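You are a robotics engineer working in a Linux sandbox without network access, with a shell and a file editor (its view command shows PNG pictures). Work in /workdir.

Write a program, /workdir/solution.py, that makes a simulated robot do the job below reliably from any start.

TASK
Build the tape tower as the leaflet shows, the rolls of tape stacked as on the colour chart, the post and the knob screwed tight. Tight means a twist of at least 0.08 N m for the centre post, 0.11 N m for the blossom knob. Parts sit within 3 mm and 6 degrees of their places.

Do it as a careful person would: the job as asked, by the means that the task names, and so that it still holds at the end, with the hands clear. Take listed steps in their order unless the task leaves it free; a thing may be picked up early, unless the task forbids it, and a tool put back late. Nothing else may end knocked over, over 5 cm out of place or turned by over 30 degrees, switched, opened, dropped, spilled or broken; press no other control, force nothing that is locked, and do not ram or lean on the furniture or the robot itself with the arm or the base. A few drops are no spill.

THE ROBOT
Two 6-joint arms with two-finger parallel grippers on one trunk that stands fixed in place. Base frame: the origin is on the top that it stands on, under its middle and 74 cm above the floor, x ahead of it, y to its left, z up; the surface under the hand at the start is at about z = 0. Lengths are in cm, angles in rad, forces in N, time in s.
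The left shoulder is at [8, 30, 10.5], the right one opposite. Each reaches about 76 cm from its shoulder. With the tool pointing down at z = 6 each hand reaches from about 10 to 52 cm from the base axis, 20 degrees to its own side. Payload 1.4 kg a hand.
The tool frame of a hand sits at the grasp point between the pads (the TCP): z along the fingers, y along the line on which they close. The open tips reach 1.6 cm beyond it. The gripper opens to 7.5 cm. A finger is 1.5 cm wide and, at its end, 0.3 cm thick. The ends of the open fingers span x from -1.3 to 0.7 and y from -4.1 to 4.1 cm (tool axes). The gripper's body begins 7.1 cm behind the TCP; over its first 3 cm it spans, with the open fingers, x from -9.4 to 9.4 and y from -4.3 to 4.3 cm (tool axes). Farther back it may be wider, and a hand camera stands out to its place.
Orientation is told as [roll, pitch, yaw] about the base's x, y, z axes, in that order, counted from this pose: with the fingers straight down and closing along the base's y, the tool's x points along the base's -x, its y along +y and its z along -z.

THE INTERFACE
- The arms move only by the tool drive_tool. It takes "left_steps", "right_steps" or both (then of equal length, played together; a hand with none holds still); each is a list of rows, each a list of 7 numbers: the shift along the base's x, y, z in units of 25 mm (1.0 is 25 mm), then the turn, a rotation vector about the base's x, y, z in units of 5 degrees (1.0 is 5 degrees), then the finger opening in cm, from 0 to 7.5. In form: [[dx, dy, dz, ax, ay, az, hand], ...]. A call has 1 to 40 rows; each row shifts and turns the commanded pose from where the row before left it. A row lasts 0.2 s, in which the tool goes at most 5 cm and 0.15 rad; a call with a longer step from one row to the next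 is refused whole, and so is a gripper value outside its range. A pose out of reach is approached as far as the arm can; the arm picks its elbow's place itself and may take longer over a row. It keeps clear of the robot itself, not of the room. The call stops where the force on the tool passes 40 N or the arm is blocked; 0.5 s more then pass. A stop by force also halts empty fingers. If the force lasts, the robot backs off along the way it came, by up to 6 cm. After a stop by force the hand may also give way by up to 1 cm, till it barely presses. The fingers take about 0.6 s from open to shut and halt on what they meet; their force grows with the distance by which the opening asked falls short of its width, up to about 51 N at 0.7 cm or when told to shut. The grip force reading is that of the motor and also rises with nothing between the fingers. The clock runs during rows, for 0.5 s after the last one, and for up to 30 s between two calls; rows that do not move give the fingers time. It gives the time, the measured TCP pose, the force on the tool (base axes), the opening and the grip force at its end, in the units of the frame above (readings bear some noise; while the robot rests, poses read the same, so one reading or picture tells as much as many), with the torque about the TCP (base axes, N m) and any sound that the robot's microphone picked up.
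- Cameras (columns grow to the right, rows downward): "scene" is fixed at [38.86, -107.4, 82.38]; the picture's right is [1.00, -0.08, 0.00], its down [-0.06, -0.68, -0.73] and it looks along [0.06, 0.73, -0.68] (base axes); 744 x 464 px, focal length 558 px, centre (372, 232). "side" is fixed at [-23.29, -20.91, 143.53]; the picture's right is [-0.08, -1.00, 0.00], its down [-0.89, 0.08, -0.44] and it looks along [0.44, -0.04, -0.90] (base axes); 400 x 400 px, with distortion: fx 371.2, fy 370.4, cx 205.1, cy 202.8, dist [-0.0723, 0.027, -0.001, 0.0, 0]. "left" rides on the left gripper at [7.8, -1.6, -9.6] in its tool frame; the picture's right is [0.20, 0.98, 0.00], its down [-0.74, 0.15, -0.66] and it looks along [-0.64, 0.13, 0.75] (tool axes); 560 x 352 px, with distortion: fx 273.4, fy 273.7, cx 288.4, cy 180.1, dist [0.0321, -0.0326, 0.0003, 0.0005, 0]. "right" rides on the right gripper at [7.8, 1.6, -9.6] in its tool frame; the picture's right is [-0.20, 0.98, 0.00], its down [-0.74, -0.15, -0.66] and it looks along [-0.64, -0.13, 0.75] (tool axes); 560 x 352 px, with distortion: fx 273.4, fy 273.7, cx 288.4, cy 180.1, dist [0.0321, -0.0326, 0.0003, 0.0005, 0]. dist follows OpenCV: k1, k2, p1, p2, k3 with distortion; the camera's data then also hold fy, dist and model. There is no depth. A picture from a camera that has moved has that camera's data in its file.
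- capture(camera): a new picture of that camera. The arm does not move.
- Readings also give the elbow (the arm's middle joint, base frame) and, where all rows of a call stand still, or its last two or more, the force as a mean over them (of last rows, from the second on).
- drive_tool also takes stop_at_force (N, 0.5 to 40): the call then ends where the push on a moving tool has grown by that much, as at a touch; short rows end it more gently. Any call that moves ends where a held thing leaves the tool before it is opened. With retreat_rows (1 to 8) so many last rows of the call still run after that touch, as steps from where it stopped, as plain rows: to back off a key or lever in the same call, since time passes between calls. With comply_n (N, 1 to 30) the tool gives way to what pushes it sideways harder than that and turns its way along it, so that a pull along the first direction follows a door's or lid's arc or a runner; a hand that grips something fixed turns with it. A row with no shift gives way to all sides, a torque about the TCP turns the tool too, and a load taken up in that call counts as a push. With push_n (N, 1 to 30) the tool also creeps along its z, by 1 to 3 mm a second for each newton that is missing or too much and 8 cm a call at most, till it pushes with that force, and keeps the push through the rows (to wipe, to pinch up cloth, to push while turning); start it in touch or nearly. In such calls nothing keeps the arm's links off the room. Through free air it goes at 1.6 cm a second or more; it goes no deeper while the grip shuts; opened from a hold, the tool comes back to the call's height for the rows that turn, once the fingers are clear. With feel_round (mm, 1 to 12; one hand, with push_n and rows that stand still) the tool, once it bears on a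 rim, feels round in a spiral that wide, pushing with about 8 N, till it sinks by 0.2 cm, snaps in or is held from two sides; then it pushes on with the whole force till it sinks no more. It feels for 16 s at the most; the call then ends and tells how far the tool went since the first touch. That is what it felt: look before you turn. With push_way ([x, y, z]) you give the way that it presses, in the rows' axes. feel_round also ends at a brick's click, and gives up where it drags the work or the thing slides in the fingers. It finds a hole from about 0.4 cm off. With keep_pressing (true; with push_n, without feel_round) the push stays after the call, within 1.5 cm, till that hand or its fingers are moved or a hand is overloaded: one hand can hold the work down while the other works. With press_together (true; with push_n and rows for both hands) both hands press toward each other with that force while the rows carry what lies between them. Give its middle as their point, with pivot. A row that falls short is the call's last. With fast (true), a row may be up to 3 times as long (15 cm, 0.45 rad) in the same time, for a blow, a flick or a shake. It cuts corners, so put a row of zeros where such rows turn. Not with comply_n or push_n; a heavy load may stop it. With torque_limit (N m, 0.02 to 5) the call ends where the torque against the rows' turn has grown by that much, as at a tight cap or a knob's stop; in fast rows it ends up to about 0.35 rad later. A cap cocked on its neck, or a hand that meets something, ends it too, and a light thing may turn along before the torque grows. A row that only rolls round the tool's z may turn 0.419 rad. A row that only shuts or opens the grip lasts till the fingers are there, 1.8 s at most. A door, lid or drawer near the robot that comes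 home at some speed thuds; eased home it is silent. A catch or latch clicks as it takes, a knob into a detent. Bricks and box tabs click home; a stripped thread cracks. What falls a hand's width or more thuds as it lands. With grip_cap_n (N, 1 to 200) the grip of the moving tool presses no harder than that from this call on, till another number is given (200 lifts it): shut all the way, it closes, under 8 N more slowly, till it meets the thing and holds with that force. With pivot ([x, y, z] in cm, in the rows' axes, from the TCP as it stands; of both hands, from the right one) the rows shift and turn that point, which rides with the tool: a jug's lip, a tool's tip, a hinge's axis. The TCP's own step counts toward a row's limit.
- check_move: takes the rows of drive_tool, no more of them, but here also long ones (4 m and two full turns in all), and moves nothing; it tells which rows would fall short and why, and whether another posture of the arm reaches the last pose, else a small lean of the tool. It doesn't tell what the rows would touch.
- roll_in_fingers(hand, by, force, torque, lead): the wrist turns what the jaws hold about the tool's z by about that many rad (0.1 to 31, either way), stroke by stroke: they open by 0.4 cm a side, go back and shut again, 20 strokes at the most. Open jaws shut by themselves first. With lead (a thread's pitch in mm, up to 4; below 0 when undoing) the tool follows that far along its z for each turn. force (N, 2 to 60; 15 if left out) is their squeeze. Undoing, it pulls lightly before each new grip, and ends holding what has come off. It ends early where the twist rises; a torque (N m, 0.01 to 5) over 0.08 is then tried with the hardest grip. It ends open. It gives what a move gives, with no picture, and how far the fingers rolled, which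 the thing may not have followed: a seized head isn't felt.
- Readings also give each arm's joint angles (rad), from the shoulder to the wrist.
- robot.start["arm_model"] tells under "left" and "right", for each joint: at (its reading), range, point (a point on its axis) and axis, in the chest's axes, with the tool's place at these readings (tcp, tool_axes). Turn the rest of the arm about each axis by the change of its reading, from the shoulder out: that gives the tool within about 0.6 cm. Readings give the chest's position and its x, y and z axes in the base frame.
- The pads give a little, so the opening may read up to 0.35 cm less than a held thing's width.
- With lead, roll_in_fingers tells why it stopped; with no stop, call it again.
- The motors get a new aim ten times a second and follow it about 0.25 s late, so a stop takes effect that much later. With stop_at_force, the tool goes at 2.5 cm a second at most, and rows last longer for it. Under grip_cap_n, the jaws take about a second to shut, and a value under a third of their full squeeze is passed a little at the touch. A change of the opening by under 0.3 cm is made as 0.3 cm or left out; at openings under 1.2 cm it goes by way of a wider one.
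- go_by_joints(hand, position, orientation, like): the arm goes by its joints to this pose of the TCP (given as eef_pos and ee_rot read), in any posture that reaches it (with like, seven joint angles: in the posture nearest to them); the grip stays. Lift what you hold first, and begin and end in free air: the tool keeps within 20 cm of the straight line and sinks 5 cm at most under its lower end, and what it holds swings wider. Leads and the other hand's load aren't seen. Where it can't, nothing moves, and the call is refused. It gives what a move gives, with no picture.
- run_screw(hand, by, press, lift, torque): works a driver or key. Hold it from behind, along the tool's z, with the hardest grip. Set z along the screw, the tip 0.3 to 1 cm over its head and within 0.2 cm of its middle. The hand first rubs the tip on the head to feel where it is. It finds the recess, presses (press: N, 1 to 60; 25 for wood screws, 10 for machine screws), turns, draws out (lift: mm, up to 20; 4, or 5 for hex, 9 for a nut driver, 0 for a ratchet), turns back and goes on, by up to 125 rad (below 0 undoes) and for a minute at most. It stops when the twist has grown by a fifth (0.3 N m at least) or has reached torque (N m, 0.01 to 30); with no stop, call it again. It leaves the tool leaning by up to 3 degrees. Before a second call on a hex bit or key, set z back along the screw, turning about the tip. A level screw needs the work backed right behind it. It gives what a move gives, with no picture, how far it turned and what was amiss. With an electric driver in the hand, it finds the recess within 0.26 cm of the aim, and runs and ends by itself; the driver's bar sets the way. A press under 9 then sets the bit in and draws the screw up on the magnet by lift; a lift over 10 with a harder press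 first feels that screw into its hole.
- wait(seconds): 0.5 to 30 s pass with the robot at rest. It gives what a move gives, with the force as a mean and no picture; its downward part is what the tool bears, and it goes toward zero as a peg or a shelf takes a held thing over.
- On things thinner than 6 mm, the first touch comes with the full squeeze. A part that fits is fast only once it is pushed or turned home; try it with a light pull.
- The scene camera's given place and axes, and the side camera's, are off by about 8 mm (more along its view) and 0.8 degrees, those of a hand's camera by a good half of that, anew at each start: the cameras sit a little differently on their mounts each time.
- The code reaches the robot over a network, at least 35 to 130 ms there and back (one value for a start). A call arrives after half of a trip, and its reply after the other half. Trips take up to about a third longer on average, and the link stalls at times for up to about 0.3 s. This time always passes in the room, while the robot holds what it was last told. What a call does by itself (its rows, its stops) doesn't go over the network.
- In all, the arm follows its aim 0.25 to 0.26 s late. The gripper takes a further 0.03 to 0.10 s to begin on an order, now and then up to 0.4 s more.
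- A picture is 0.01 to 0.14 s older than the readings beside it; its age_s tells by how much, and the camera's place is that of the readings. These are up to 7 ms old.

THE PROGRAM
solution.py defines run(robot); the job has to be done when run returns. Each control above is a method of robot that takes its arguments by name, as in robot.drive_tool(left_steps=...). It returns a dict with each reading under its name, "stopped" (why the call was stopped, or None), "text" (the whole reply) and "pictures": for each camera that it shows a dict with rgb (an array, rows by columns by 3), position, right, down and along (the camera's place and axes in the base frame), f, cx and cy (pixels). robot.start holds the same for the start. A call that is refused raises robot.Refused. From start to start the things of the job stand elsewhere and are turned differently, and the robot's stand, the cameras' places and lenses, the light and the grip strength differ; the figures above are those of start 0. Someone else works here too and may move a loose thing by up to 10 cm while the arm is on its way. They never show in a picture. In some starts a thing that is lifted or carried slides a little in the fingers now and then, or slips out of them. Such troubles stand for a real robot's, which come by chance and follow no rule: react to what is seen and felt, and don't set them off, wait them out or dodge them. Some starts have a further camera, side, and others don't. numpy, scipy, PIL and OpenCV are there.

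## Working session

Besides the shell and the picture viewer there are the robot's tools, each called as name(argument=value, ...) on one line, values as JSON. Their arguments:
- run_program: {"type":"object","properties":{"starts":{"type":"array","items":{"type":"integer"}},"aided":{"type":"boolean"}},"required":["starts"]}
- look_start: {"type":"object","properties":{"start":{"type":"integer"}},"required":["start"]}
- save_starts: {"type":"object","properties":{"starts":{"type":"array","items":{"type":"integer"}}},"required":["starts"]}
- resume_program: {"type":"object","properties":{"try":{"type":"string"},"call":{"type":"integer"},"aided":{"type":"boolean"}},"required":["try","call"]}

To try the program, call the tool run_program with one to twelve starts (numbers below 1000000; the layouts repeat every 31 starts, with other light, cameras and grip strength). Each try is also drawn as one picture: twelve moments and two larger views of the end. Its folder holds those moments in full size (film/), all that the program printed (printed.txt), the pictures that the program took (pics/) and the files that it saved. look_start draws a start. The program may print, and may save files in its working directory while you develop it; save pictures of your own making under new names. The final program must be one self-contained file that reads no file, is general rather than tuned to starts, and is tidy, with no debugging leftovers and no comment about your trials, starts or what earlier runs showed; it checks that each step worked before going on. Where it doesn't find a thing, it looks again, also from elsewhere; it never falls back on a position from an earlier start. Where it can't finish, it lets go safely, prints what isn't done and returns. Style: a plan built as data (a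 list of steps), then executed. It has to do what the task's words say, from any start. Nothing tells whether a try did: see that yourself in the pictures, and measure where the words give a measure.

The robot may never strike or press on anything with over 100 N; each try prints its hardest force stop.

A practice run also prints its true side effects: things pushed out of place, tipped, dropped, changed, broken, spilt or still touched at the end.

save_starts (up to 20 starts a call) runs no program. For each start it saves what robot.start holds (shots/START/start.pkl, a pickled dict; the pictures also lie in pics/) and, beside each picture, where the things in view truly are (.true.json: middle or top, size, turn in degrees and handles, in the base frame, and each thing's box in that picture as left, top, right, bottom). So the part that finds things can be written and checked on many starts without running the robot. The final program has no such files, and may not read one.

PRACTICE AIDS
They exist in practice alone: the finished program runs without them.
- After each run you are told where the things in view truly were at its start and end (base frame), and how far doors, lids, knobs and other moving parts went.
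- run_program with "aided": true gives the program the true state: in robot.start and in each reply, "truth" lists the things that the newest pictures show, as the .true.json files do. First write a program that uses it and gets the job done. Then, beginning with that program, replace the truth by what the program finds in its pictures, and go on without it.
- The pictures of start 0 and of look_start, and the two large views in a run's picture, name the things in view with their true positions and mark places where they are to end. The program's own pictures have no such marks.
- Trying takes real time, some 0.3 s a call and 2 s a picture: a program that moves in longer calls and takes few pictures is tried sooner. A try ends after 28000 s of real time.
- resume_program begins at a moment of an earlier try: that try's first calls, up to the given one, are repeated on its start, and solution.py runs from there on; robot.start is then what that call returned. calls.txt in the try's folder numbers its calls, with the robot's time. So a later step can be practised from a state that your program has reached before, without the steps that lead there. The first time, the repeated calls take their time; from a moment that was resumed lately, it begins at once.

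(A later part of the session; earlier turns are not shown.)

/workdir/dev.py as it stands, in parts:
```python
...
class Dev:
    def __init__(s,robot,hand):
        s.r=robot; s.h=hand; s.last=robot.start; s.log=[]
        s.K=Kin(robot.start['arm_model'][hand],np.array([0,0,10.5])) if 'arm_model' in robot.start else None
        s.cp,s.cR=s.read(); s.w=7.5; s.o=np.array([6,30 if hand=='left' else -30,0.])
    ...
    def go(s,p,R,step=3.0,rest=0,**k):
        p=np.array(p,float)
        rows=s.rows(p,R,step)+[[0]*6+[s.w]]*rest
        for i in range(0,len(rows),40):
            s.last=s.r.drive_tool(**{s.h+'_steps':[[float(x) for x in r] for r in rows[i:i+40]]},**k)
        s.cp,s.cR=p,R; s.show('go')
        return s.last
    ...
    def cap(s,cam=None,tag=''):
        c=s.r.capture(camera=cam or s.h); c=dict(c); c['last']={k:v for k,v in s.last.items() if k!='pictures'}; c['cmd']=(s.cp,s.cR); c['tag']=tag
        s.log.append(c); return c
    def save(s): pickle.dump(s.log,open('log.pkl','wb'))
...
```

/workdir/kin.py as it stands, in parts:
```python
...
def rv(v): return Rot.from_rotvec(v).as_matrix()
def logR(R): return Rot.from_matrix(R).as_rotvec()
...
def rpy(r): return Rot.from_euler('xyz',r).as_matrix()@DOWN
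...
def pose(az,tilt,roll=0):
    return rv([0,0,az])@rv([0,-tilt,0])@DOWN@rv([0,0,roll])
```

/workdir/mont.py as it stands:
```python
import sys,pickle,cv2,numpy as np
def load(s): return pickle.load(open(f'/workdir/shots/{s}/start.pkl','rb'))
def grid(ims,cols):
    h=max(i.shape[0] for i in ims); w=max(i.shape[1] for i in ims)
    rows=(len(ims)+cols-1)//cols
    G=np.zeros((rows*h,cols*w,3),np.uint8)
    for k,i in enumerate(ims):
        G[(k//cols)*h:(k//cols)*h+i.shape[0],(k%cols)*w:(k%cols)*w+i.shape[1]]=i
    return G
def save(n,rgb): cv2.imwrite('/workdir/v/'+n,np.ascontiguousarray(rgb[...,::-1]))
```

View /workdir/v/a.png

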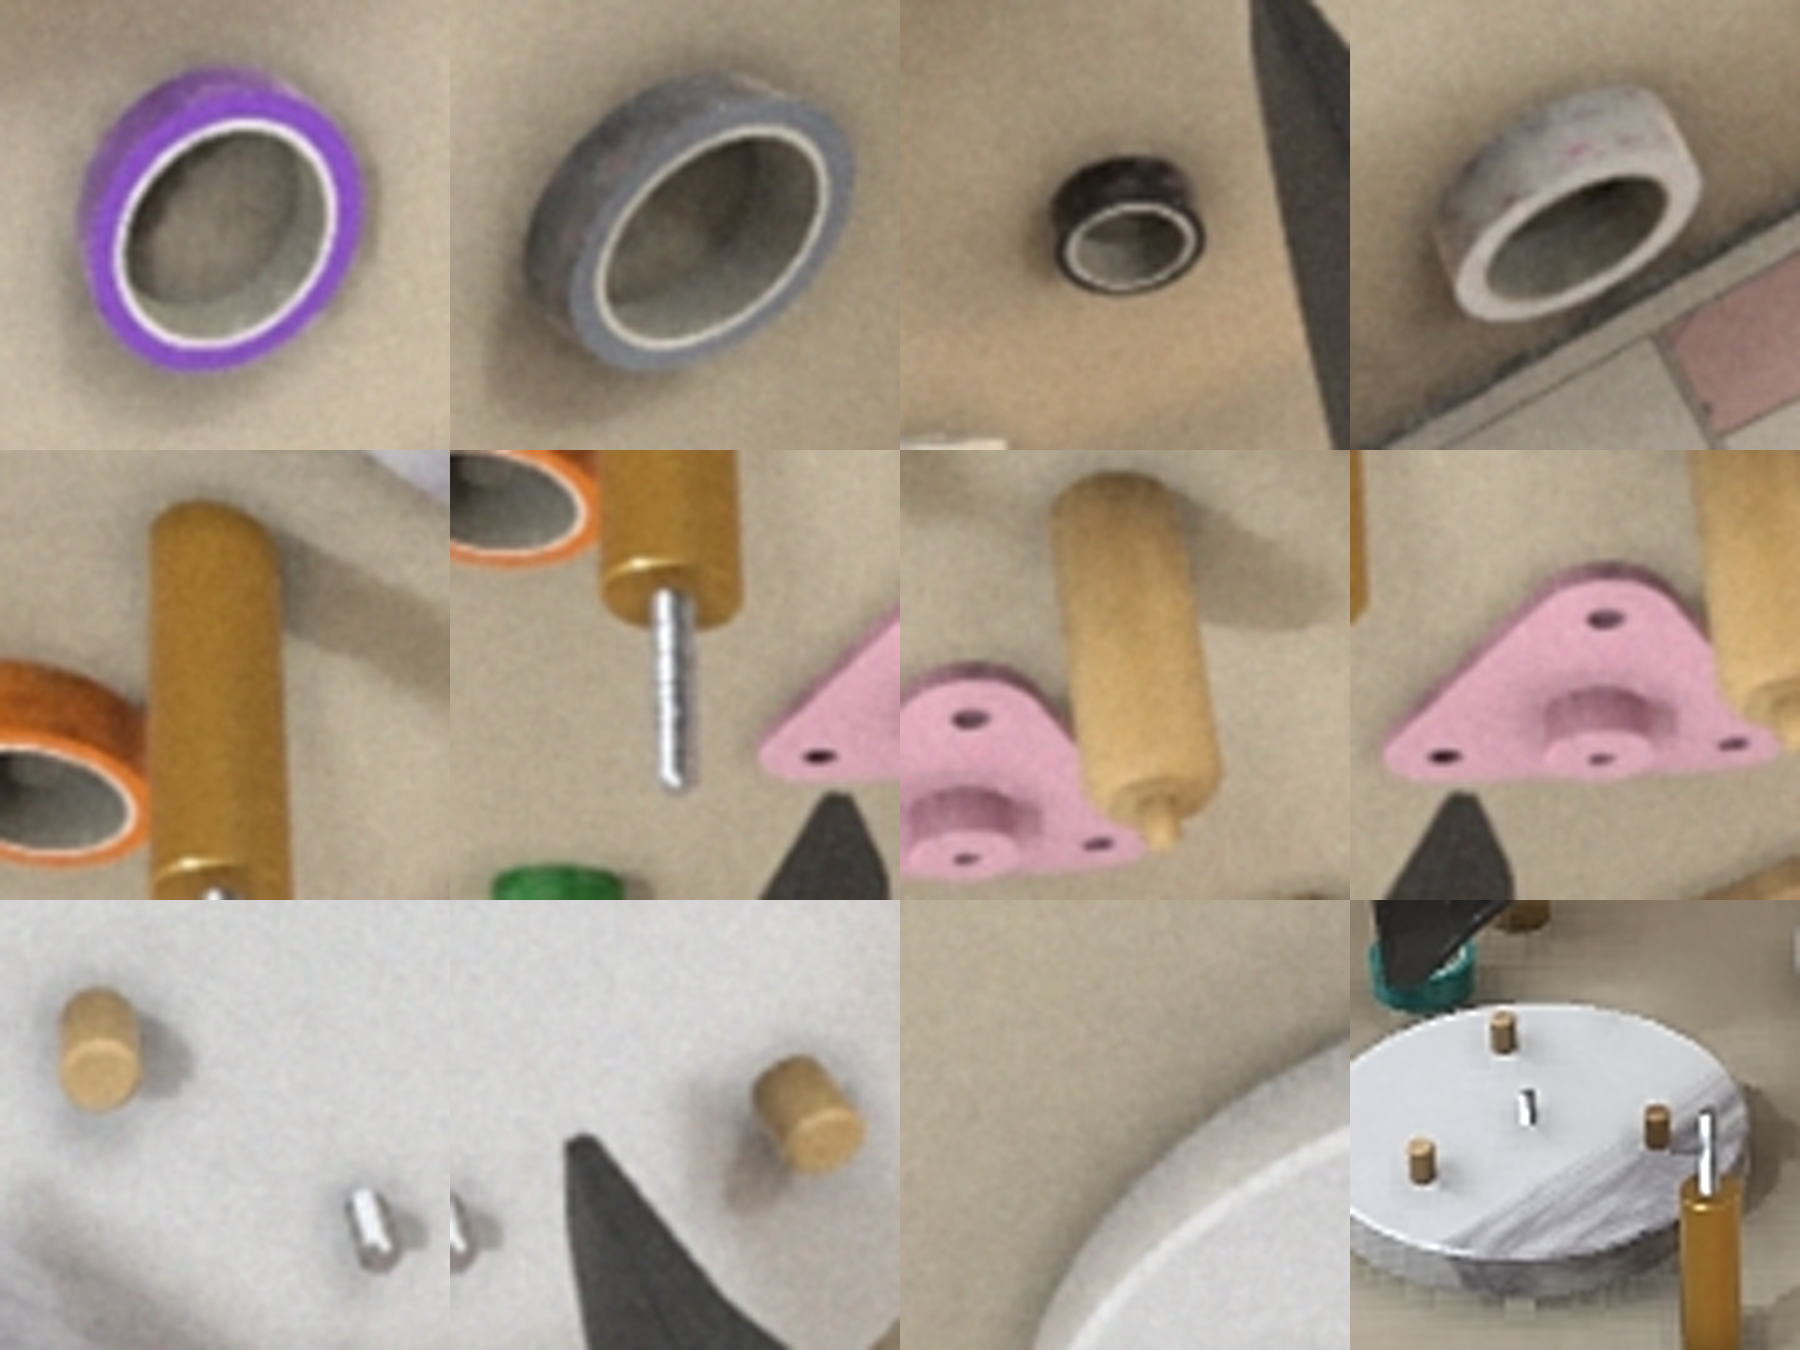

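```bash
cd /workdir; cat > vis0.py <<'E'
from mont import *
from kin import *
from scipy.optimize import least_squares
np.set_printoptions(precision=2,suppress=True,linewidth=200)
class View:
    def __init__(s,p):
        s.p=p; s.rgb=p['rgb'].astype('f4'); s.t=np.array(p['position'],float)
        U,_,V=np.linalg.svd(np.stack([p['right'],p['down'],p['along']],1)); s.R=U@V
        s.k=np.array(p.get('dist',np.zeros(5)),float); s.f=np.array([p['f'],p.get('fy',p['f'])]); s.c=np.array([p['cx'],p['cy']])-0.5
        s.lum=np.log(cv2.GaussianBlur(s.rgb,(0,0),0.6).mean(2)+10)
    def proj(s,X,R=None,t=None):
        R=s.R if R is None else R; t=s.t if t is None else t
        Y=(X-t)@R; z=np.maximum(Y[...,2],1e-3); x=Y[...,0]/z; y=Y[...,1]/z; k=s.k
        r2=np.minimum(x*x+y*y,2.); g=1+k[0]*r2+k[1]*r2*r2
        return np.stack([x*g+2*k[2]*x*y+k[3]*(r2+2*x*x),y*g+k[2]*(r2+2*y*y)+2*k[3]*x*y],-1)*s.f+s.c
def samp(im,u):
    sh=u.shape[:-1]; m=u.reshape(sh[0],-1,2).astype('f4')
    o=cv2.remap(im,m[...,0],m[...,1],cv2.INTER_LINEAR,borderMode=cv2.BORDER_CONSTANT,borderValue=[np.nan]*4)
    return o.reshape(sh+im.shape[2:])
def circ(n):
    th=np.linspace(0,2*np.pi,n,endpoint=False); return np.stack([np.cos(th),np.sin(th),0*th],1)
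def edges(im,u,n,L,sign):
    ss=np.arange(-L-1,L+1.01,0.5); t=n[:,::-1]*[1,-1]
    P=sum(samp(im,u[:,None]+ss[None,:,None]*n[:,None]+o*t[:,None]) for o in(-1,0,1))/3
    d=P[:,2:]-P[:,:-2]
    d=np.linalg.norm(d,axis=2) if d.ndim==3 else d*sign
    d=np.nan_to_num(d); ss=ss[1:-1]
    k=np.argmax((d*np.exp(-0.5*(ss/L)**2))[:,1:-1],1)+1; i=np.arange(len(u))
    a,b,c=d[i,k-1],d[i,k],d[i,k+1]
    off=np.clip(0.5*(a-c)/np.minimum(a-2*b+c,-1e-6),-1,1)*0.5
    return u+(ss[k]+off)[:,None]*n,b
def normals(V,X,T,O):
    u=V.proj(X); t=V.proj(X+0.01*T)-u; n=t[:,::-1]*[1,-1]; n/=np.linalg.norm(n,axis=1)[:,None]
    n*=np.sign(((V.proj(X+0.01*O)-u)*n).sum(1))[:,None]; return u,n
def rings(V,box,res=0.125):
    X,Y=np.meshgrid(np.arange(box[0],box[1],res),np.arange(box[2],box[3],res))
    P=np.stack([X,Y,0*X+1.5],-1); I=samp(V.lum,V.proj(P))
    gx=np.nan_to_num(cv2.Sobel(I,cv2.CV_32F,1,0))/8/res; gy=np.nan_to_num(cv2.Sobel(I,cv2.CV_32F,0,1))/8/res
    S=np.zeros(I.shape,'f4'); C=circ(16)
    for c in C:
        g=np.clip((gx*c[0]+gy*c[1]-np.abs(gx*c[1]-gy*c[0])*0.7)/1.0,0,1).astype('f4')
        best=0
        for r in (1.25,1.37,1.5,1.62,1.75):
            best=np.maximum(best,cv2.warpAffine(g,np.float32([[1,0,-r*c[0]/res],[0,1,-r*c[1]/res]]),g.shape[::-1]))
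        S+=best/16
    S=cv2.GaussianBlur(S,(0,0),1); M=cv2.dilate(S,np.ones((21,21)))
    return [(P[i,j],S[i,j]) for i,j in zip(*np.nonzero((S==M)&(S>0.55)))]
def ringfit(V,c,r=1.5):
    C=circ(40); x=np.r_[c[:2],r,0,0]
    def pts(x): return np.c_[x[0]+(x[2]+x[3])*C[:,0]+x[4]*C[:,1],x[1]+(x[2]-x[3])*C[:,1]+x[4]*C[:,0],1.5+C[:,2]]
    for L in (5,3,2):
        u,n=normals(V,pts(x),np.cross([0,0,1],C),C); m,w=edges(V.lum,u,n,L,1); ok=w>0.05
        if ok.sum()<20: return None
        s=least_squares(lambda x:((V.proj(pts(x))-m)*n).sum(1)[ok],x,loss='cauchy',f_scale=0.4); x=s.x
    good=np.zeros(40,bool); good[ok]=np.abs(s.fun)<0.6
    return dict(c=np.r_[x[:2],1.5],r=x[2],e=x[3:],m=m[good],n=n[good],C=C[good],q=good.mean())
E
cat > exp1.py <<'E'
from vis0 import *
def solve(run):
  L=pickle.load(open(run+'/log.pkl','rb')); out=[]
  T=np.array([t['centre'] for t in L[-1]['truth'] if 'roll' in t['name']]); T[:,2]=1.5
  for i,c in enumerate(L[:-1]):
    cam=list(c['pictures'])[0]; V=View(c['pictures'][cam])
    D=[ringfit(V,p) for p,s in rings(V,[V.t[0]-35,V.t[0]+45,V.t[1]-40,V.t[1]+40])]
    D=[d for d in D if d and d['q']>0.75 and np.linalg.norm(T-d['c'],axis=1).min()<4.5]
    for d in D: d['T']=T[np.linalg.norm(T-d['c'],axis=1).argmin()]
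    out.append((c,cam,V,D))
  return out
if __name__=='__main__':
  for i,(c,cam,V,D) in enumerate(solve(sys.argv[1])):
    if len(D)<3: print(i,len(D)); continue
    def res(x): return np.concatenate([((V.proj(d['T']+d['C']*x[6],rv(x[:3])@V.R,V.t+x[3:6])-d['m'])*d['n']).sum(1) for d in D])
    s=least_squares(res,np.r_[np.zeros(6),1.5]); x=s.x
    tcp=np.array(c['last'][cam+'_eef_pos']); dt=rv(x[:3])@(tcp-V.t)+V.t+x[3:6]-tcp; Rt=rpy(c['last'][cam+'_ee_rot'])
    print(i,len(D),s.fun.std().round(2),x[6].round(3),'q',np.array(c['last'][cam+'_joint angles'])[[0,1,3,4,5,6]],'rot',np.degrees(x[:3]),'tool',np.degrees(x[:3]@Rt),'cam',x[3:6],'tcp',dt)
E
time python3 exp1.py runs/004_start13
```

```text
0 2
1 2
2 3 0.28 1.408 q [-0.35  0.01  1.64  1.41  1.57  0.  ] rot [ 1.33 -2.46 -3.29] tool [-1.8  -1.87  3.45] cam [-0.24  0.24 -1.15] tcp [-0.12  0.01 -0.92]
3 3 0.37 1.462 q [0.14 0.02 1.62 1.42 1.57 0.  ] rot [ 1.64 -0.34 -3.59] tool [-1.27 -0.57  3.71] cam [-0.51  0.57  0.01] tcp [-0.49  0.28  0.04]
4 5 0.36 1.474 q [ 0.14 -0.18  1.89  1.42  1.57 -0.  ] rot [ 1.35 -0.55 -3.89] tool [-1.25 -0.74  3.89] cam [-0.51  0.63 -0.06] tcp [-0.46  0.31  0.  ]
5 5 0.4 1.491 q [ 0.13 -0.41  2.1   1.46  1.57 -0.01] rot [ 1.43 -0.84 -3.77] tool [-1.29 -1.04  3.77] cam [-0.55  0.62 -0.23] tcp [-0.46  0.33 -0.13]
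6 5 0.28 1.459 q [0.52 0.01 1.62 1.41 1.57 0.01] rot [ 1.15 -0.07 -3.92] tool [-0.62 -0.64  3.99] cam [-0.84  0.54 -0.24] tcp [-0.64  0.15 -0.18]
7 6 2.39 1.518 q [0.96 0.02 1.61 1.42 1.57 0.  ] rot [ 2.36  0.98 -3.81] tool [-1.82 -1.38  3.98] cam [-0.98 -0.61 -0.15] tcp [-0.72 -0.67 -0.01]
8 3 0.15 1.494 q [ 0.96 -0.1   1.81  1.43  1.57  0.  ] rot [ 1.15 -0.21 -3.59] tool [-0.47 -1.06  3.59] cam [-1.34 -0.2  -0.29] tcp [-0.97 -0.38 -0.16]
9 5 0.37 1.466 q [ 0.4  -0.14  1.86  1.43  1.57  0.65] rot [ 1.19 -0.27 -3.83] tool [-1.22  0.06  3.82] cam [-0.14  0.85  0.05] tcp [-0.34  0.58  0.01]
10 3 0.39 1.429 q [0.   0.   1.72 1.41 1.57 0.9 ] rot [-1.6   0.23 -3.09] tool [ 1.19 -1.12  3.08] cam [ 0.69  1.22 -1.37] tcp [ 0.25  0.77 -1.18]
11 5 0.29 1.468 q [ 0.28  0.01  1.72  1.42  1.57 -0.91] rot [ 1.17 -0.5  -3.97] tool [ 0.04 -1.28  3.97] cam [-1.09 -0.28 -0.24] tcp [-0.55 -0.41 -0.06]
12 3 0.33 1.465 q [ 0.14  0.08  1.64  1.42  1.57 -0.01] rot [ 1.27 -0.28 -3.73] tool [-1.22 -0.46  3.73] cam [-0.38  0.64  0.03] tcp [-0.37  0.33  0.06]
13 5 0.39 1.489 q [ 0.14  0.4   1.28  1.46  1.57 -0.01] rot [ 1.43 -0.41 -3.72] tool [-1.34 -0.61  3.73] cam [-0.41  0.51  0.02] tcp [-0.38  0.22  0.07]
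14 3 0.22 1.472 q [0.14 0.44 1.21 1.32 1.57 0.  ] rot [ 2.08 -0.37 -3.53] tool [-1.37 -0.65  3.83] cam [-0.48  0.23 -0.02] tcp [-0.45 -0.06  0.03]
15 3 0.24 1.477 q [0.14 0.27 1.46 1.07 1.57 0.  ] rot [ 2.54 -0.48 -3.06] tool [-1.27 -0.82  3.71] cam [-0.6   0.28 -0.16] tcp [-0.56 -0.01 -0.08]
16 3 0.22 1.476 q [ 0.14  0.1   1.7   0.82  1.57 -0.  ] rot [ 2.95 -0.3  -2.51] tool [-1.25 -0.71  3.61] cam [-0.6   0.3  -0.16] tcp [-0.58  0.02 -0.11]
17 3 0.22 1.442 q [ 0.14 -0.2   2.    0.83  1.57 -0.  ] rot [ 3.03 -0.51 -2.24] tool [-1.41 -0.92  3.4 ] cam [-0.64  0.22 -0.28] tcp [-0.6  -0.   -0.18]
18 4 0.2 1.433 q [ 0.14 -0.03  1.36  1.37  1.57 -0.  ] rot [ 2.78 -0.43 -2.78] tool [-1.25 -0.82  3.66] cam [-0.67  0.31 -0.2 ] tcp [-0.63  0.02 -0.12]
19 3 0.18 1.45 q [-0.26  0.44  1.22  1.31  1.57 -0.  ] rot [ 2.29 -1.29 -3.48] tool [-1.88 -0.66  3.88] cam [-0.17  0.37 -0.12] tcp [-0.23  0.17 -0.08]
20 4 0.38 1.484 q [-0.26  0.67  0.94  1.27  1.57 -0.  ] rot [ 2.6  -1.27 -3.37] tool [-1.86 -0.57  3.99] cam [-0.18  0.25 -0.09] tcp [-0.27  0.04 -0.07]
21 2
22 1
23 4 0.38 1.484 q [-0.26  0.67  0.96  1.26  1.57  0.  ] rot [ 2.61 -1.27 -3.37] tool [-1.9  -0.54  3.98] cam [-0.16  0.27 -0.13] tcp [-0.25  0.06 -0.12]
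24 5 0.39 1.49 q [ 0.14  0.4   1.28  1.46  1.57 -0.  ] rot [ 1.44 -0.36 -3.79] tool [-1.35 -0.57  3.79] cam [-0.42  0.42  0.01] tcp [-0.4   0.13  0.04]
25 0
26 1
27 5 0.39 1.49 q [ 0.14  0.39  1.29  1.45  1.57 -0.  ] rot [ 1.46 -0.38 -3.84] tool [-1.38 -0.59  3.85] cam [-0.4   0.43  0.03] tcp [-0.38  0.13  0.06]
real	0m5.524s
user	0m6.736s
sys	0m0.675s
```

```bash
cd /workdir; cat > exp2.py <<'E'
from exp1 import *
run=sys.argv[1]; st=int(run.split('start')[-1])
O=solve(run); cam=O[0][1]
K=Kin(load(st)['arm_model'][cam],np.array([0,0,10.5]))
keys=sorted({tuple(d['T']) for o in O for d in o[3]}); T0=np.array(keys)
pre=[]
for c,cam,V,D in O:
    q=np.array(c['last'][cam+'_joint angles'])[[0,1,3,4,5,6]]; p,R,P,A=K.fk(q,True)
    tcp=np.array(c['last'][cam+'_eef_pos']); Rt=rpy(c['last'][cam+'_ee_rot'])
    # gravity torques (rough masses)
    com=[(P[1]+P[2])/2,(P[2]+P[3])/2,(P[3]+P[4])/2,(P[5]+p)/2]; ms=[1.47,0.98,0.47,0.9]; first=[1,2,3,5]
    tau=np.array([sum(A[j]@np.cross(cm-P[j],[0,0,-9.81*m])/100 for cm,m,f in zip(com,ms,first) if f>=j) for j in range(6)])
    pre.append((q,P,A,tcp,Rt,tau))
    #print((p-tcp).round(2),np.degrees(logR(R@Rt.T)).round(2),((V.t-tcp)@Rt).round(2),tau)
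def model(x,i,mode):
    q,P,A,tcp,Rt,tau=pre[i]; V=O[i][2]
    dq=x[:6]+(x[12:18]*tau if 'g' in mode else 0)
    w=dq@A; v=dq@np.cross(A,tcp-P)
    if 'b' in mode: w=w+x[18:21]; v=v+x[21:24]+np.cross(x[18:21],tcp-P[0])
    Rw=rv(w); R=Rw@Rt@rv(x[6:9])@Rt.T@V.R; t=tcp+v+Rw@(V.t-tcp+Rt@x[9:12])
    return R,t,w,v
for mode in ('','g','b','gb'):
    def res(x,split=False):
        o=[]; Tt=T0+np.c_[x[26:].reshape(-1,2),np.zeros(len(T0))]
        for i,(c,cam,V,D) in enumerate(O):
            R,t,_,_=model(x,i,mode)
            o.append(np.concatenate([[]]+[((V.proj(Tt[keys.index(tuple(d['T']))]+d['C']*x[24],R,t)-d['m'])*d['n']).sum(1)+x[25] for d in D]))
        if split: return o
        return np.concatenate(o+[x[:6]/.05,x[6:9]/.008,x[9:12]/.4,x[12:18]/.01,x[18:21]/.02,x[21:24]/1,x[26:]/.01])
    x=np.zeros(26+2*len(T0)); x[24]=1.5
    s=least_squares(res,x,loss='cauchy',f_scale=1.0,x_scale='jac',max_nfev=25); x=s.x
    print(mode,'cost',s.cost.round(1),'dq',np.degrees(x[:6]),'cam',np.degrees(x[6:9]),x[9:12],'g',np.degrees(x[12:18]),'b',np.degrees(x[18:21]),x[21:24],'r',x[24:26])
    print('  ',np.array([np.sqrt(np.median(o**2))*1.48 if len(o) else 0 for o in res(x,True)]))
E
time python3 exp2.py runs/004_start13
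```

```text
 cost 534.0 dq [-0.78 -0.04  0.24 -0.77 -1.48 -2.06] cam [ 0.22 -0.05  5.41] [ 0.45  1.4  -0.25] g [-0.  0. -0. -0. -0. -0.] b [ 0. -0.  0.] [-0.  0.  0.] r [ 1.57 -0.82]
   [1.36 0.93 0.37 0.56 0.24 0.23 0.72 0.88 0.46 0.46 0.43 0.61 0.54 0.88 0.59 0.28 0.39 0.61 0.48 0.67 0.27 0.6  0.5  0.58 0.31 0.   0.36 0.35]
g cost 516.1 dq [-1.01 -0.34  1.75 -1.13 -1.48 -2.14] cam [ 0.2  -0.04  5.47] [ 0.44  1.39 -0.35] g [-0.    0.03 -0.21  0.24  0.31  0.02] b [ 0. -0.  0.] [ 0. -0.  0.] r [ 1.56 -0.83]
   [1.13 0.8  0.37 0.4  0.28 0.23 0.7  0.89 0.41 0.38 0.42 0.57 0.59 0.88 0.75 0.28 0.4  0.59 0.45 0.61 0.37 0.66 0.54 0.58 0.29 0.   0.7  0.39]
b cost 309.7 dq [-0.27  1.12 -0.11 -0.51 -1.5   2.98] cam [0.02 0.08 0.34] [ 0.53  0.19 -0.4 ] g [ 0. -0. -0.  0. -0.  0.] b [ 0.01 -1.35 -0.27] [ 0.04 -0.34 -0.52] r [ 1.56 -0.76]
   [0.24 0.4  0.41 0.37 0.2  0.33 0.37 0.35 0.13 0.2  0.54 0.28 0.53 0.86 0.64 0.35 0.29 0.54 0.47 0.58 0.33 0.51 0.54 0.46 0.29 0.   0.37 0.3 ]
gb cost 297.8 dq [-0.29  0.68  0.06 -0.62 -1.5   2.93] cam [-0.02  0.22  0.38] [ 0.46  0.17 -0.24] g [-0.    0.03  0.02  0.14  0.21  0.04] b [-0.01 -1.41 -0.28] [ 0.07 -0.32 -0.4 ] r [ 1.55 -0.75]
   [0.28 0.31 0.38 0.34 0.2  0.23 0.33 0.32 0.14 0.21 0.56 0.28 0.53 0.92 0.62 0.32 0.4  0.53 0.39 0.53 0.31 0.62 0.69 0.45 0.29 0.   0.41 0.28]
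real	0m21.178s
user	0m30.301s
sys	0m0.716s
```

```bash
cd /workdir
cat > solution.py <<'E'
import sys; sys.path.insert(0,'/workdir')
from dev import *
def run(robot):
    np.set_printoptions(suppress=True,linewidth=200)
    D=Dev(robot,'right'); rad=np.radians
    def at(x,y,z,t,ro=0,w=None):
        if w is not None: D.w=w
        az=np.arctan2(y+30,x-6); D.go([x,y,z],rv([0,0,rad(ro)])@pose(az,rad(t)),rest=3); D.cap()
    at(30,-50,16,10); at(25,-28,16,5); at(18,-15,15,0); at(13,-12,14,0); at(11,-8,14,0)
    at(11,-8,9,0); at(11,-8,6,0);at(12,-6,4,10); at(12,-7,6,0,-30); at(12,-7,6,0,30); at(13,-12,14,0)
    at(25,-26,14,0)
    for w in (6,4.1,2.7,2,0,7.5): at(25,-26,14,0,0,w)
    at(35,-25,14,0); at(38,-24,8,0); at(38,-24,8,0,40); at(38,-24,8,0,-40); at(40,-24,6,15); at(40,-24,14,10)
    at(47,-28,14,15); at(47,-28,14,15,-40); at(47,-28,14,15,30); at(52,-26,12,30); at(60,-33,12,40); at(62,-33,7,42); at(60,-33,12,40)
    at(40,-15,14,15);at(37,-8,12,10); at(36,-8,10,10); at(37,-8,10,25); at(35,-12,16,15)
    D.cap('scene'); D.save()
E
```

```text
(no output)
```

run_program(starts=[13], aided=true)

```text
start 13: the program ran to its end; ended at 77 s after 73 calls; force stops 0; side effects: none; picture: runs/005_start13/film.png
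truly, at the start (base frame, cm): wooden spindle middle [54.6, -25.4, 3.8], turned -140.0 degrees; wooden spindle middle [58.5, -13.0, 3.8], turned -71.0 degrees; wooden spindle middle [39.9, -4.8, 3.8], turned 70.0 degrees; red tape roll middle [28.0, -15.5, 0.8], turned -92.0 degrees; orange tape roll middle [52.0, -37.2, 0.8], turned 137.0 degrees; yellow tape roll middle [25.5, -30.1, 0.8], turned -87.0 degrees; white tape roll middle [53.2, -8.3, 0.8], turned 108.0 degrees; blue tape roll middle [33.1, -43.6, 0.8], turned 55.0 degrees; teal tape roll middle [36.6, -9.9, 0.8], turned -119.0 degrees; green tape roll middle [73.3, -47.5, 0.8], turned -39.0 degrees; grey tape roll middle [18.5, -11.0, 0.8], turned 84.0 degrees; black tape roll middle [29.6, 8.4, 0.8], turned -7.0 degrees; brown tape roll middle [47.4, -52.5, 0.8], turned 86.0 degrees; purple tape roll middle [17.3, -21.6, 0.8], turned 38.0 degrees; pink tape roll middle [55.9, -47.7, 0.8], turned 153.0 degrees; pink top plate middle [65.9, -30.4, 1.0], turned 133.0 degrees
truly, at the end (base frame, cm): wooden spindle middle [54.6, -25.4, 3.8], turned -140.0 degrees; wooden spindle middle [58.5, -13.0, 3.8], turned -71.0 degrees; wooden spindle middle [39.9, -4.8, 3.8], turned 70.0 degrees; red tape roll middle [28.0, -15.5, 0.8], turned -92.0 degrees; orange tape roll middle [52.0, -37.2, 0.8], turned 137.0 degrees; yellow tape roll middle [25.5, -30.1, 0.8], turned -87.0 degrees; white tape roll middle [53.2, -8.3, 0.8], turned 108.0 degrees; blue tape roll middle [33.1, -43.6, 0.8], turned 55.0 degrees; teal tape roll middle [36.6, -9.9, 0.8], turned -119.0 degrees; green tape roll middle [73.3, -47.5, 0.8], turned -39.0 degrees; grey tape roll middle [18.5, -11.0, 0.8], turned 84.0 degrees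; black tape roll middle [29.6, 8.4, 0.8], turned -7.0 degrees; brown tape roll middle [47.4, -52.5, 0.8], turned 86.0 degrees; purple tape roll middle [17.3, -21.6, 0.8], turned 38.0 degrees; pink tape roll middle [55.9, -47.7, 0.8], turned 153.0 degrees; pink top plate middle [65.9, -30.4, 1.0], turned 133.0 degrees
r [-0.08 -0.06  0.01] [-0.1  0.1  0.1] F [-1.4, -0.1, -1.2] w 4.1 0.0 None []
go t 31.9 cmd [ 25. -26.  14.] err [-0.07 -0.05  0.01] [-0.1  0.1  0.1] F [-0.5, -0.1, -0.4] w 2.7 0.0 None []
go t 33.5 cmd [ 25. -26.  14.] err [-0.07 -0.05  0.02] [-0.1  0.1  0.1] F [-0.6, -0.2, 0.0] w 2.0 0.1 None []
go t 35.2 cmd [ 25. -26.  14.] err [-0.07 -0.05  0.02] [-0.1  0.1  0.1] F [-2.7, -0.6, -0.6] w 0.0 41.3 None []
go t 37.0 cmd [ 25. -26.  14.] err [-0.07 -0.05  0.02] [-0.1  0.1  0.1] F [-0.5, -0.3, -0.1] w 7.43 0.0 None []
go t 39.0 cmd [ 35. -25.  14.] err [ 0.1   0.13 -0.05] [-0.  -0.6  0.4] F [-1.1, 0.0, -0.6] w 7.43 0.0 None []
go t 40.8 cmd [ 38. -24.   8.] err [ 0.12 -0.14  0.04] [-0.  -0.5 -0.1] F [0.1, 0.2, -0.5] w 7.43 0.0 None []
go t 43.2 cmd [ 38. -24.   8.] err [ 0.07 -0.07 -0.15] [-0.   0.2 -0.2] F [0.0, -1.0, -0.6] w 7.43 0.1 None []
go t 46.8 cmd [ 38. -24.   8.] err [ 0.12  0.06 -0.11] [-0.1  0.2  0.5] F [2.1, -0.3, 0.5] w 7.43 0.1 None []
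go t 49.6 cmd [ 40. -24.   6.] err [ 0.07 -0.13 -0.18] [-0.2  0.1 -0.2] F [1.1, -0.7, -0.6] w 7.43 0.1 None []
go t 51.4 cmd [ 40. -24.  14.] err [-0.08  0.01  0.05] [-0.1 -0.  -0.1] F [-2.1, -0.4, -0.5] w 7.43 0.0 None []
go t 53.3 cmd [ 47. -28.  14.] err [ 0.03 -0.11 -0.04] [ 0.  -0.2  0. ] F [-2.7, -0.5, -1.0] w 7.43 0.1 None []
go t 55.7 cmd [ 47. -28.  14.] err [ 0.04 -0.11  0.08] [ 0.1 -0.3 -0. ] F [-4.1, 0.1, -2.1] w 7.43 0.1 None []
go t 59.1 cmd [ 47. -28.  14.] err [ 0.07 -0.07  0.1 ] [-0.  -0.5 -0.3] F [-1.2, -0.4, -1.0] w 7.43 0.1 None []
go t 61.3 cmd [ 52. -26.  12.] err [-0.11  0.01 -0.06] [0.1 0.1 0.2] F [1.1, 0.1, 0.4] w 7.43 0.1 None []
go t 63.3 cmd [ 60. -33.  12.] err [-0.1   0.05 -0.04] [-0.1  0.   0.1] F [-1.7, 0.7, -0.4] w 7.43 0.1 None []
go t 65.0 cmd [ 62. -33.   7.] err [-0.02  0.02  0.19] [-0.1  0.   0.2] F [-0.8, -0.3, -0.1] w 7.43 0.0 None []
go t 66.6 cmd [ 60. -33.  12.] err [-0.11  0.18 -0.27] [0.1 0.1 0. ] F [-1.9, 0.1, -0.4] w 7.43 0.1 None []
go t 69.6 cmd [ 40. -15.  14.] err [ 0.21 -0.16 -0.19] [0.1 0.1 0. ] F [-0.1, 0.1, -0.8] w 7.43 0.0 None []
go t 71.4 cmd [37. -8. 12.] err [-0.03 -0.12  0.24] [ 0.3 -0.1 -0. ] F [-1.3, -0.6, -0.3] w 7.43 0.0 None []
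go t 72.8 cmd [36. -8. 10.] err [-0.15 -0.08 -0.12] [ 0.   0.3 -0.1] F [0.4, 0.5, 0.2] w 7.43 0.0 None []
go t 74.6 cmd [37. -8. 10.] err [-0.17  0.   -0.09] [ 0.   0.2 -0.1] F [0.9, 1.1, -0.2] w 7.43 0.0 None []
go t 76.5 cmd [ 35. -12.  16.] err [-0.05 -0.01 -0.03] [ 0.5 -0.5  0.1] F [0.8, 0.4, -0.1] w 7.43 0.1 None []
```

```bash
cd /workdir; python3 -c "
from mont import *
L=pickle.load(open('runs/005_start13/log.pkl','rb'))
save('a.png',grid([L[i]['pictures']['right']['rgb'] for i in (5,6,7,13,15,16,22,24,29,32,33,34)],3))
"
```

```text
(no output)
```

View /workdir/v/a.png

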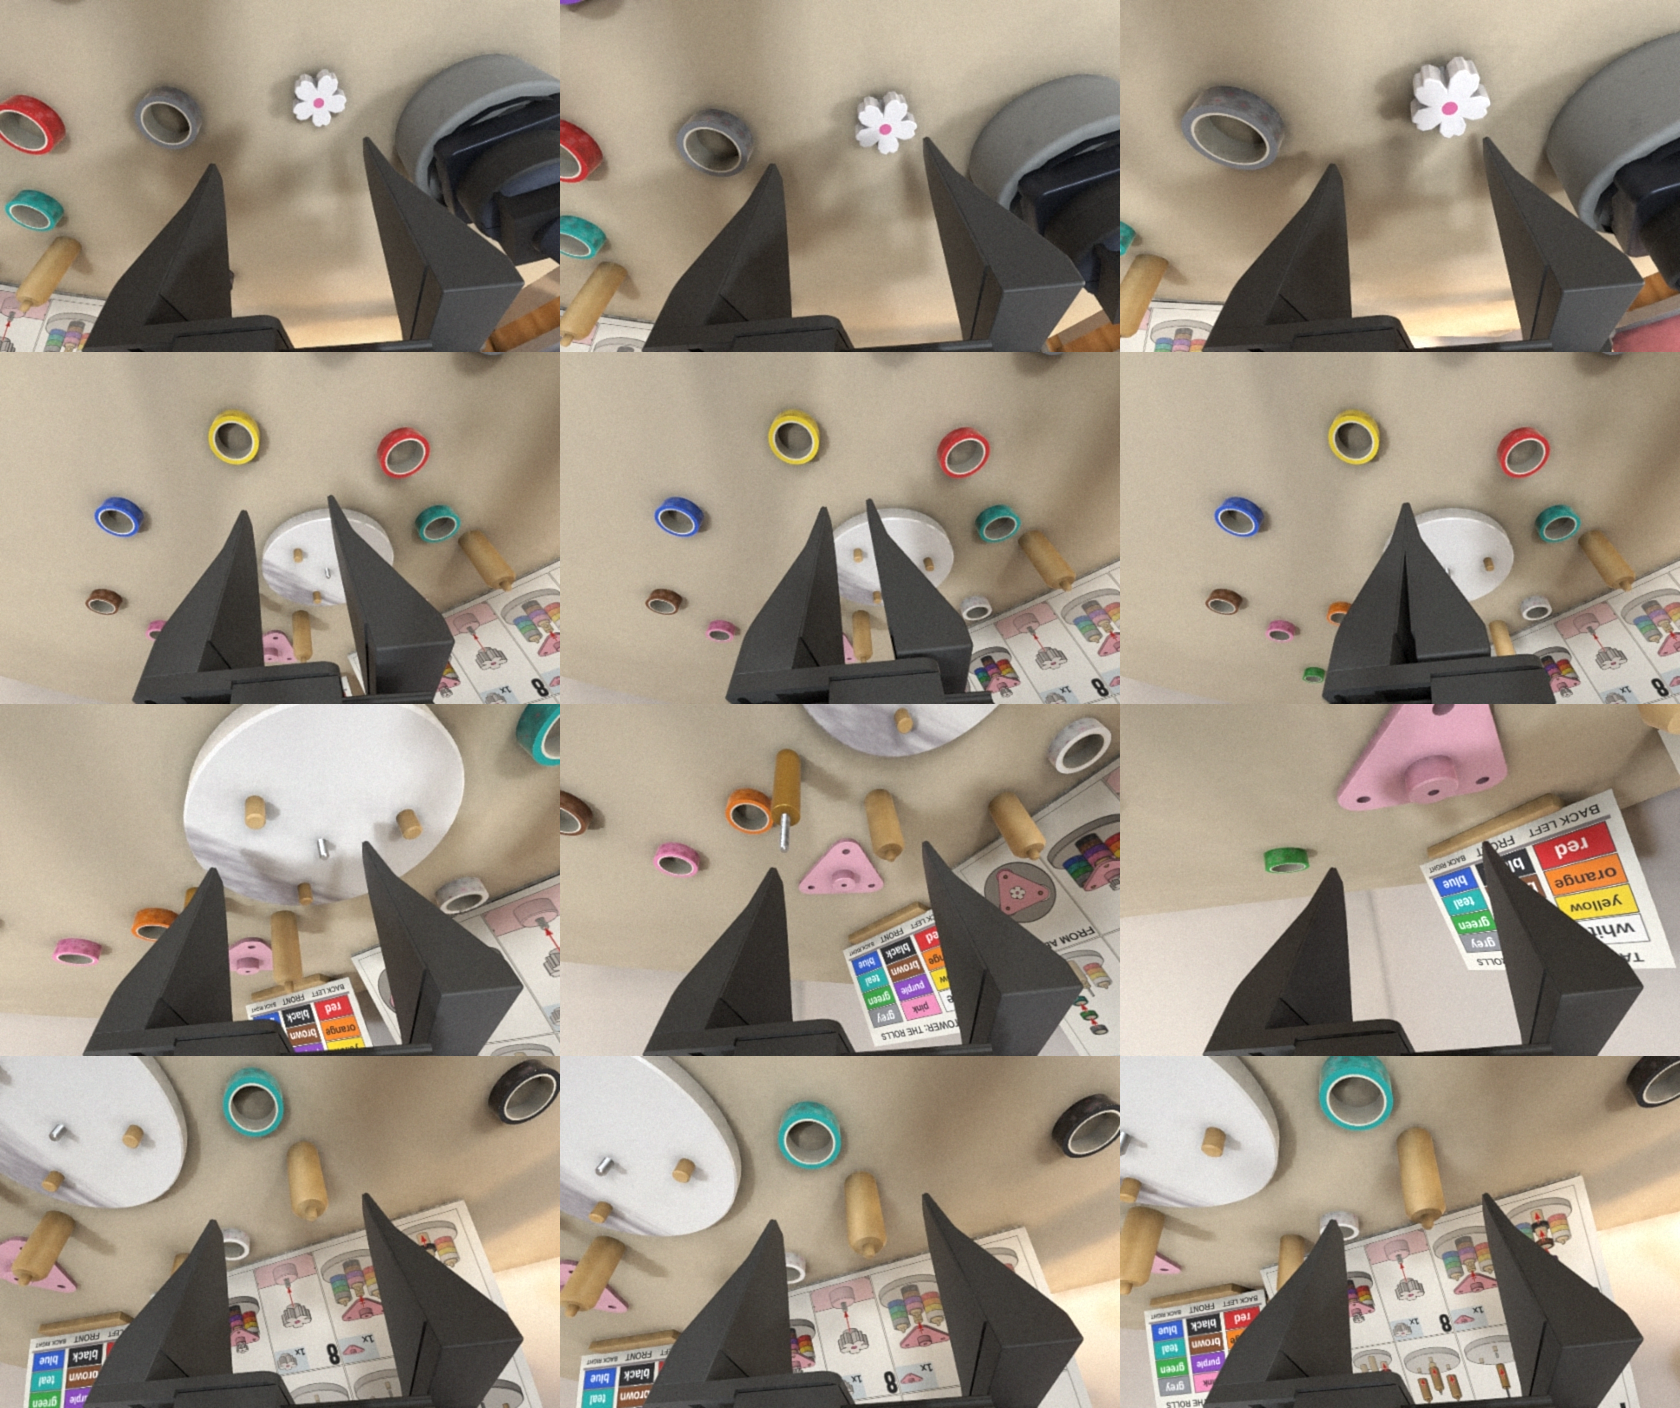

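```bash
cd /workdir; cat > exp3.py <<'E'
from exp1 import *
O=solve('runs/004_start13')+solve('runs/005_start13'); cam='right'
K=Kin(load(13)['arm_model'][cam],np.array([0,0,10.5]))
keys=sorted({tuple(d['T']) for o in O for d in o[3]}); T0=np.array(keys)
pre=[]
for c,cam,V,D in O:
    q=np.array(c['last'][cam+'_joint angles'])[[0,1,3,4,5,6]]; p,R,P,A=K.fk(q,True)
    tcp=np.array(c['last'][cam+'_eef_pos']); Rt=rpy(c['last'][cam+'_ee_rot'])
    com=[(P[1]+P[2])/2,(P[2]+P[3])/2,(P[3]+P[4])/2,(P[5]+p)/2]; ms=[1.47,0.98,0.47,0.9]; first=[1,2,3,5]
    tau=np.array([sum(A[j]@np.cross(cm-P[j],[0,0,-9.81*m])/100 for cm,m,f in zip(com,ms,first) if f>=j) for j in range(6)])
    pre.append((q,P,A,tcp,Rt,tau))
def model(x,i):
    q,P,A,tcp,Rt,tau=pre[i]; V=O[i][2]
    dq=x[:6]+x[12:18]*tau
    w=dq@A+x[18:21]; v=dq@np.cross(A,tcp-P)+x[21:24]+np.cross(x[18:21],tcp-P[0])
    Rw=rv(w); R=Rw@Rt@rv(x[6:9])@Rt.T@V.R; t=tcp+v+Rw@(V.t-tcp+Rt@x[9:12])
    return R,t,w,v
def res(x,split=False):
    o=[]; Tt=T0+np.c_[x[26:].reshape(-1,2),np.zeros(len(T0))]
    for i,(c,cam,V,D) in enumerate(O):
        R,t,_,_=model(x,i)
        o.append(np.concatenate([[]]+[((V.proj(Tt[keys.index(tuple(d['T']))]+d['C']*x[24],R,t)-d['m'])*d['n']).sum(1)+x[25] for d in D]))
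    if split: return o
    return np.concatenate(o+[x[:6]/.05,x[6:9]/.008,x[9:12]/.4,x[12:18]/.01,x[18:21]/.02,x[21:24]/1,x[26:]/.005])
x=np.zeros(26+2*len(T0)); x[24]=1.5
s=least_squares(res,x,loss='cauchy',f_scale=1.0,x_scale='jac',max_nfev=25); x=s.x
print('cost',s.cost.round(1),'dq',np.degrees(x[:6]),'cam',np.degrees(x[6:9]),x[9:12],'g',np.degrees(x[12:18]),'b',np.degrees(x[18:21]),x[21:24],'r',x[24:26])
print('  ',np.array([np.sqrt(np.median(o**2))*1.48 if len(o) else 0 for o in res(x,True)]))
out=[]
for i,o in enumerate(O):
    R,t,w,v=model(x,i); out.append((o[2].p,R,t,pre[i][3]+v,rv(w)@pre[i][4],o[0]['last']['right_width']))
pickle.dump(out,open('cal13.pkl','wb'))
E
time python3 exp3.py
cat > exp4.py <<'E'
from vis0 import *
C=pickle.load(open('cal13.pkl','rb')); VS=[]
for p,R,t,tcp,Rt,w in C:
    V=View(p); V.R,V.t=R,t; V.tcp,V.Rt,V.w=tcp,Rt,w; VS.append(V)
def ray(V,u):
    x=cv2.undistortPoints(np.array([[u]],'f8'),np.array([[V.f[0],0,V.c[0]],[0,V.f[1],V.c[1]],[0,0,1]]),V.k)[0,0]; d=V.R@np.r_[x,1]; return d/np.linalg.norm(d)
def tri(obs):
    A=0;b=0
    for i,u in obs:
        d=ray(VS[i],u); M=np.eye(3)-np.outer(d,d); A=A+M; b=b+M@VS[i].t
    return np.linalg.solve(A,b)
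def onz(i,u,z): d=ray(VS[i],u); return VS[i].t+d*(z-VS[i].t[2])/d[2]
if __name__=='__main__':
    o=28
    print('knob',tri([(o+5,(318,102)),(o+6,(324,129)),(o+7,(329,108))]))
    print('pegs',tri([(o+22,(256,117)),(25,(285,124)),(13,(284,80))]),tri([(o+22,(411,125)),(25,(413,136)),(13,(388,92))]),tri([(o+22,(306,194)),(25,(325,207)),(13,(318,159))]))
    print('stud',tri([(o+22,(324,151)),(25,(341,161)),(13,(330,113))]))
    print('post top',tri([(16,(180,160)),(o+24,(224,143)),(3,(255,246))]),onz(16,(179,46),0))
E
python3 exp4.py
```

```text
cost 765.6 dq [-0.5   0.77  0.27 -0.8  -1.5  -0.74] cam [0.02 0.21 4.09] [ 0.3   1.01 -0.19] g [ 0.    0.03  0.01  0.22  0.06 -0.02] b [-0.04 -1.51 -0.08] [ 0.03 -0.28 -0.3 ] r [ 1.56 -0.76]
   [0.26 0.37 0.39 0.39 0.15 0.21 0.37 0.44 0.43 0.21 0.53 0.28 0.55 0.87 0.61 0.29 0.47 0.56 0.39 0.42 0.27 0.84 0.69 0.36 0.29 0.   0.42 0.31 0.24 0.25 0.32 0.35 0.46 0.39 0.61 0.41 0.35 0.27 0.73
 0.36 0.2  0.17 0.16 0.15 0.17 0.16 0.73 0.78 0.52 0.22 0.58 0.69 0.21 0.67 0.59 0.   0.49 0.   0.28 0.3  0.31 1.85 0.64 0.71]
knob [ 8.65 -7.71  2.13]
pegs [ 38.36 -25.25   3.22] [ 40.56 -17.21   2.98] [ 46.42 -23.08   3.  ]
stud [ 41.71 -21.86   3.12]
post top [ 48.29 -31.96   9.62] [ 47.79 -31.63   0.  ]
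real	0m25.606s
user	0m28.995s
sys	0m2.002s
```

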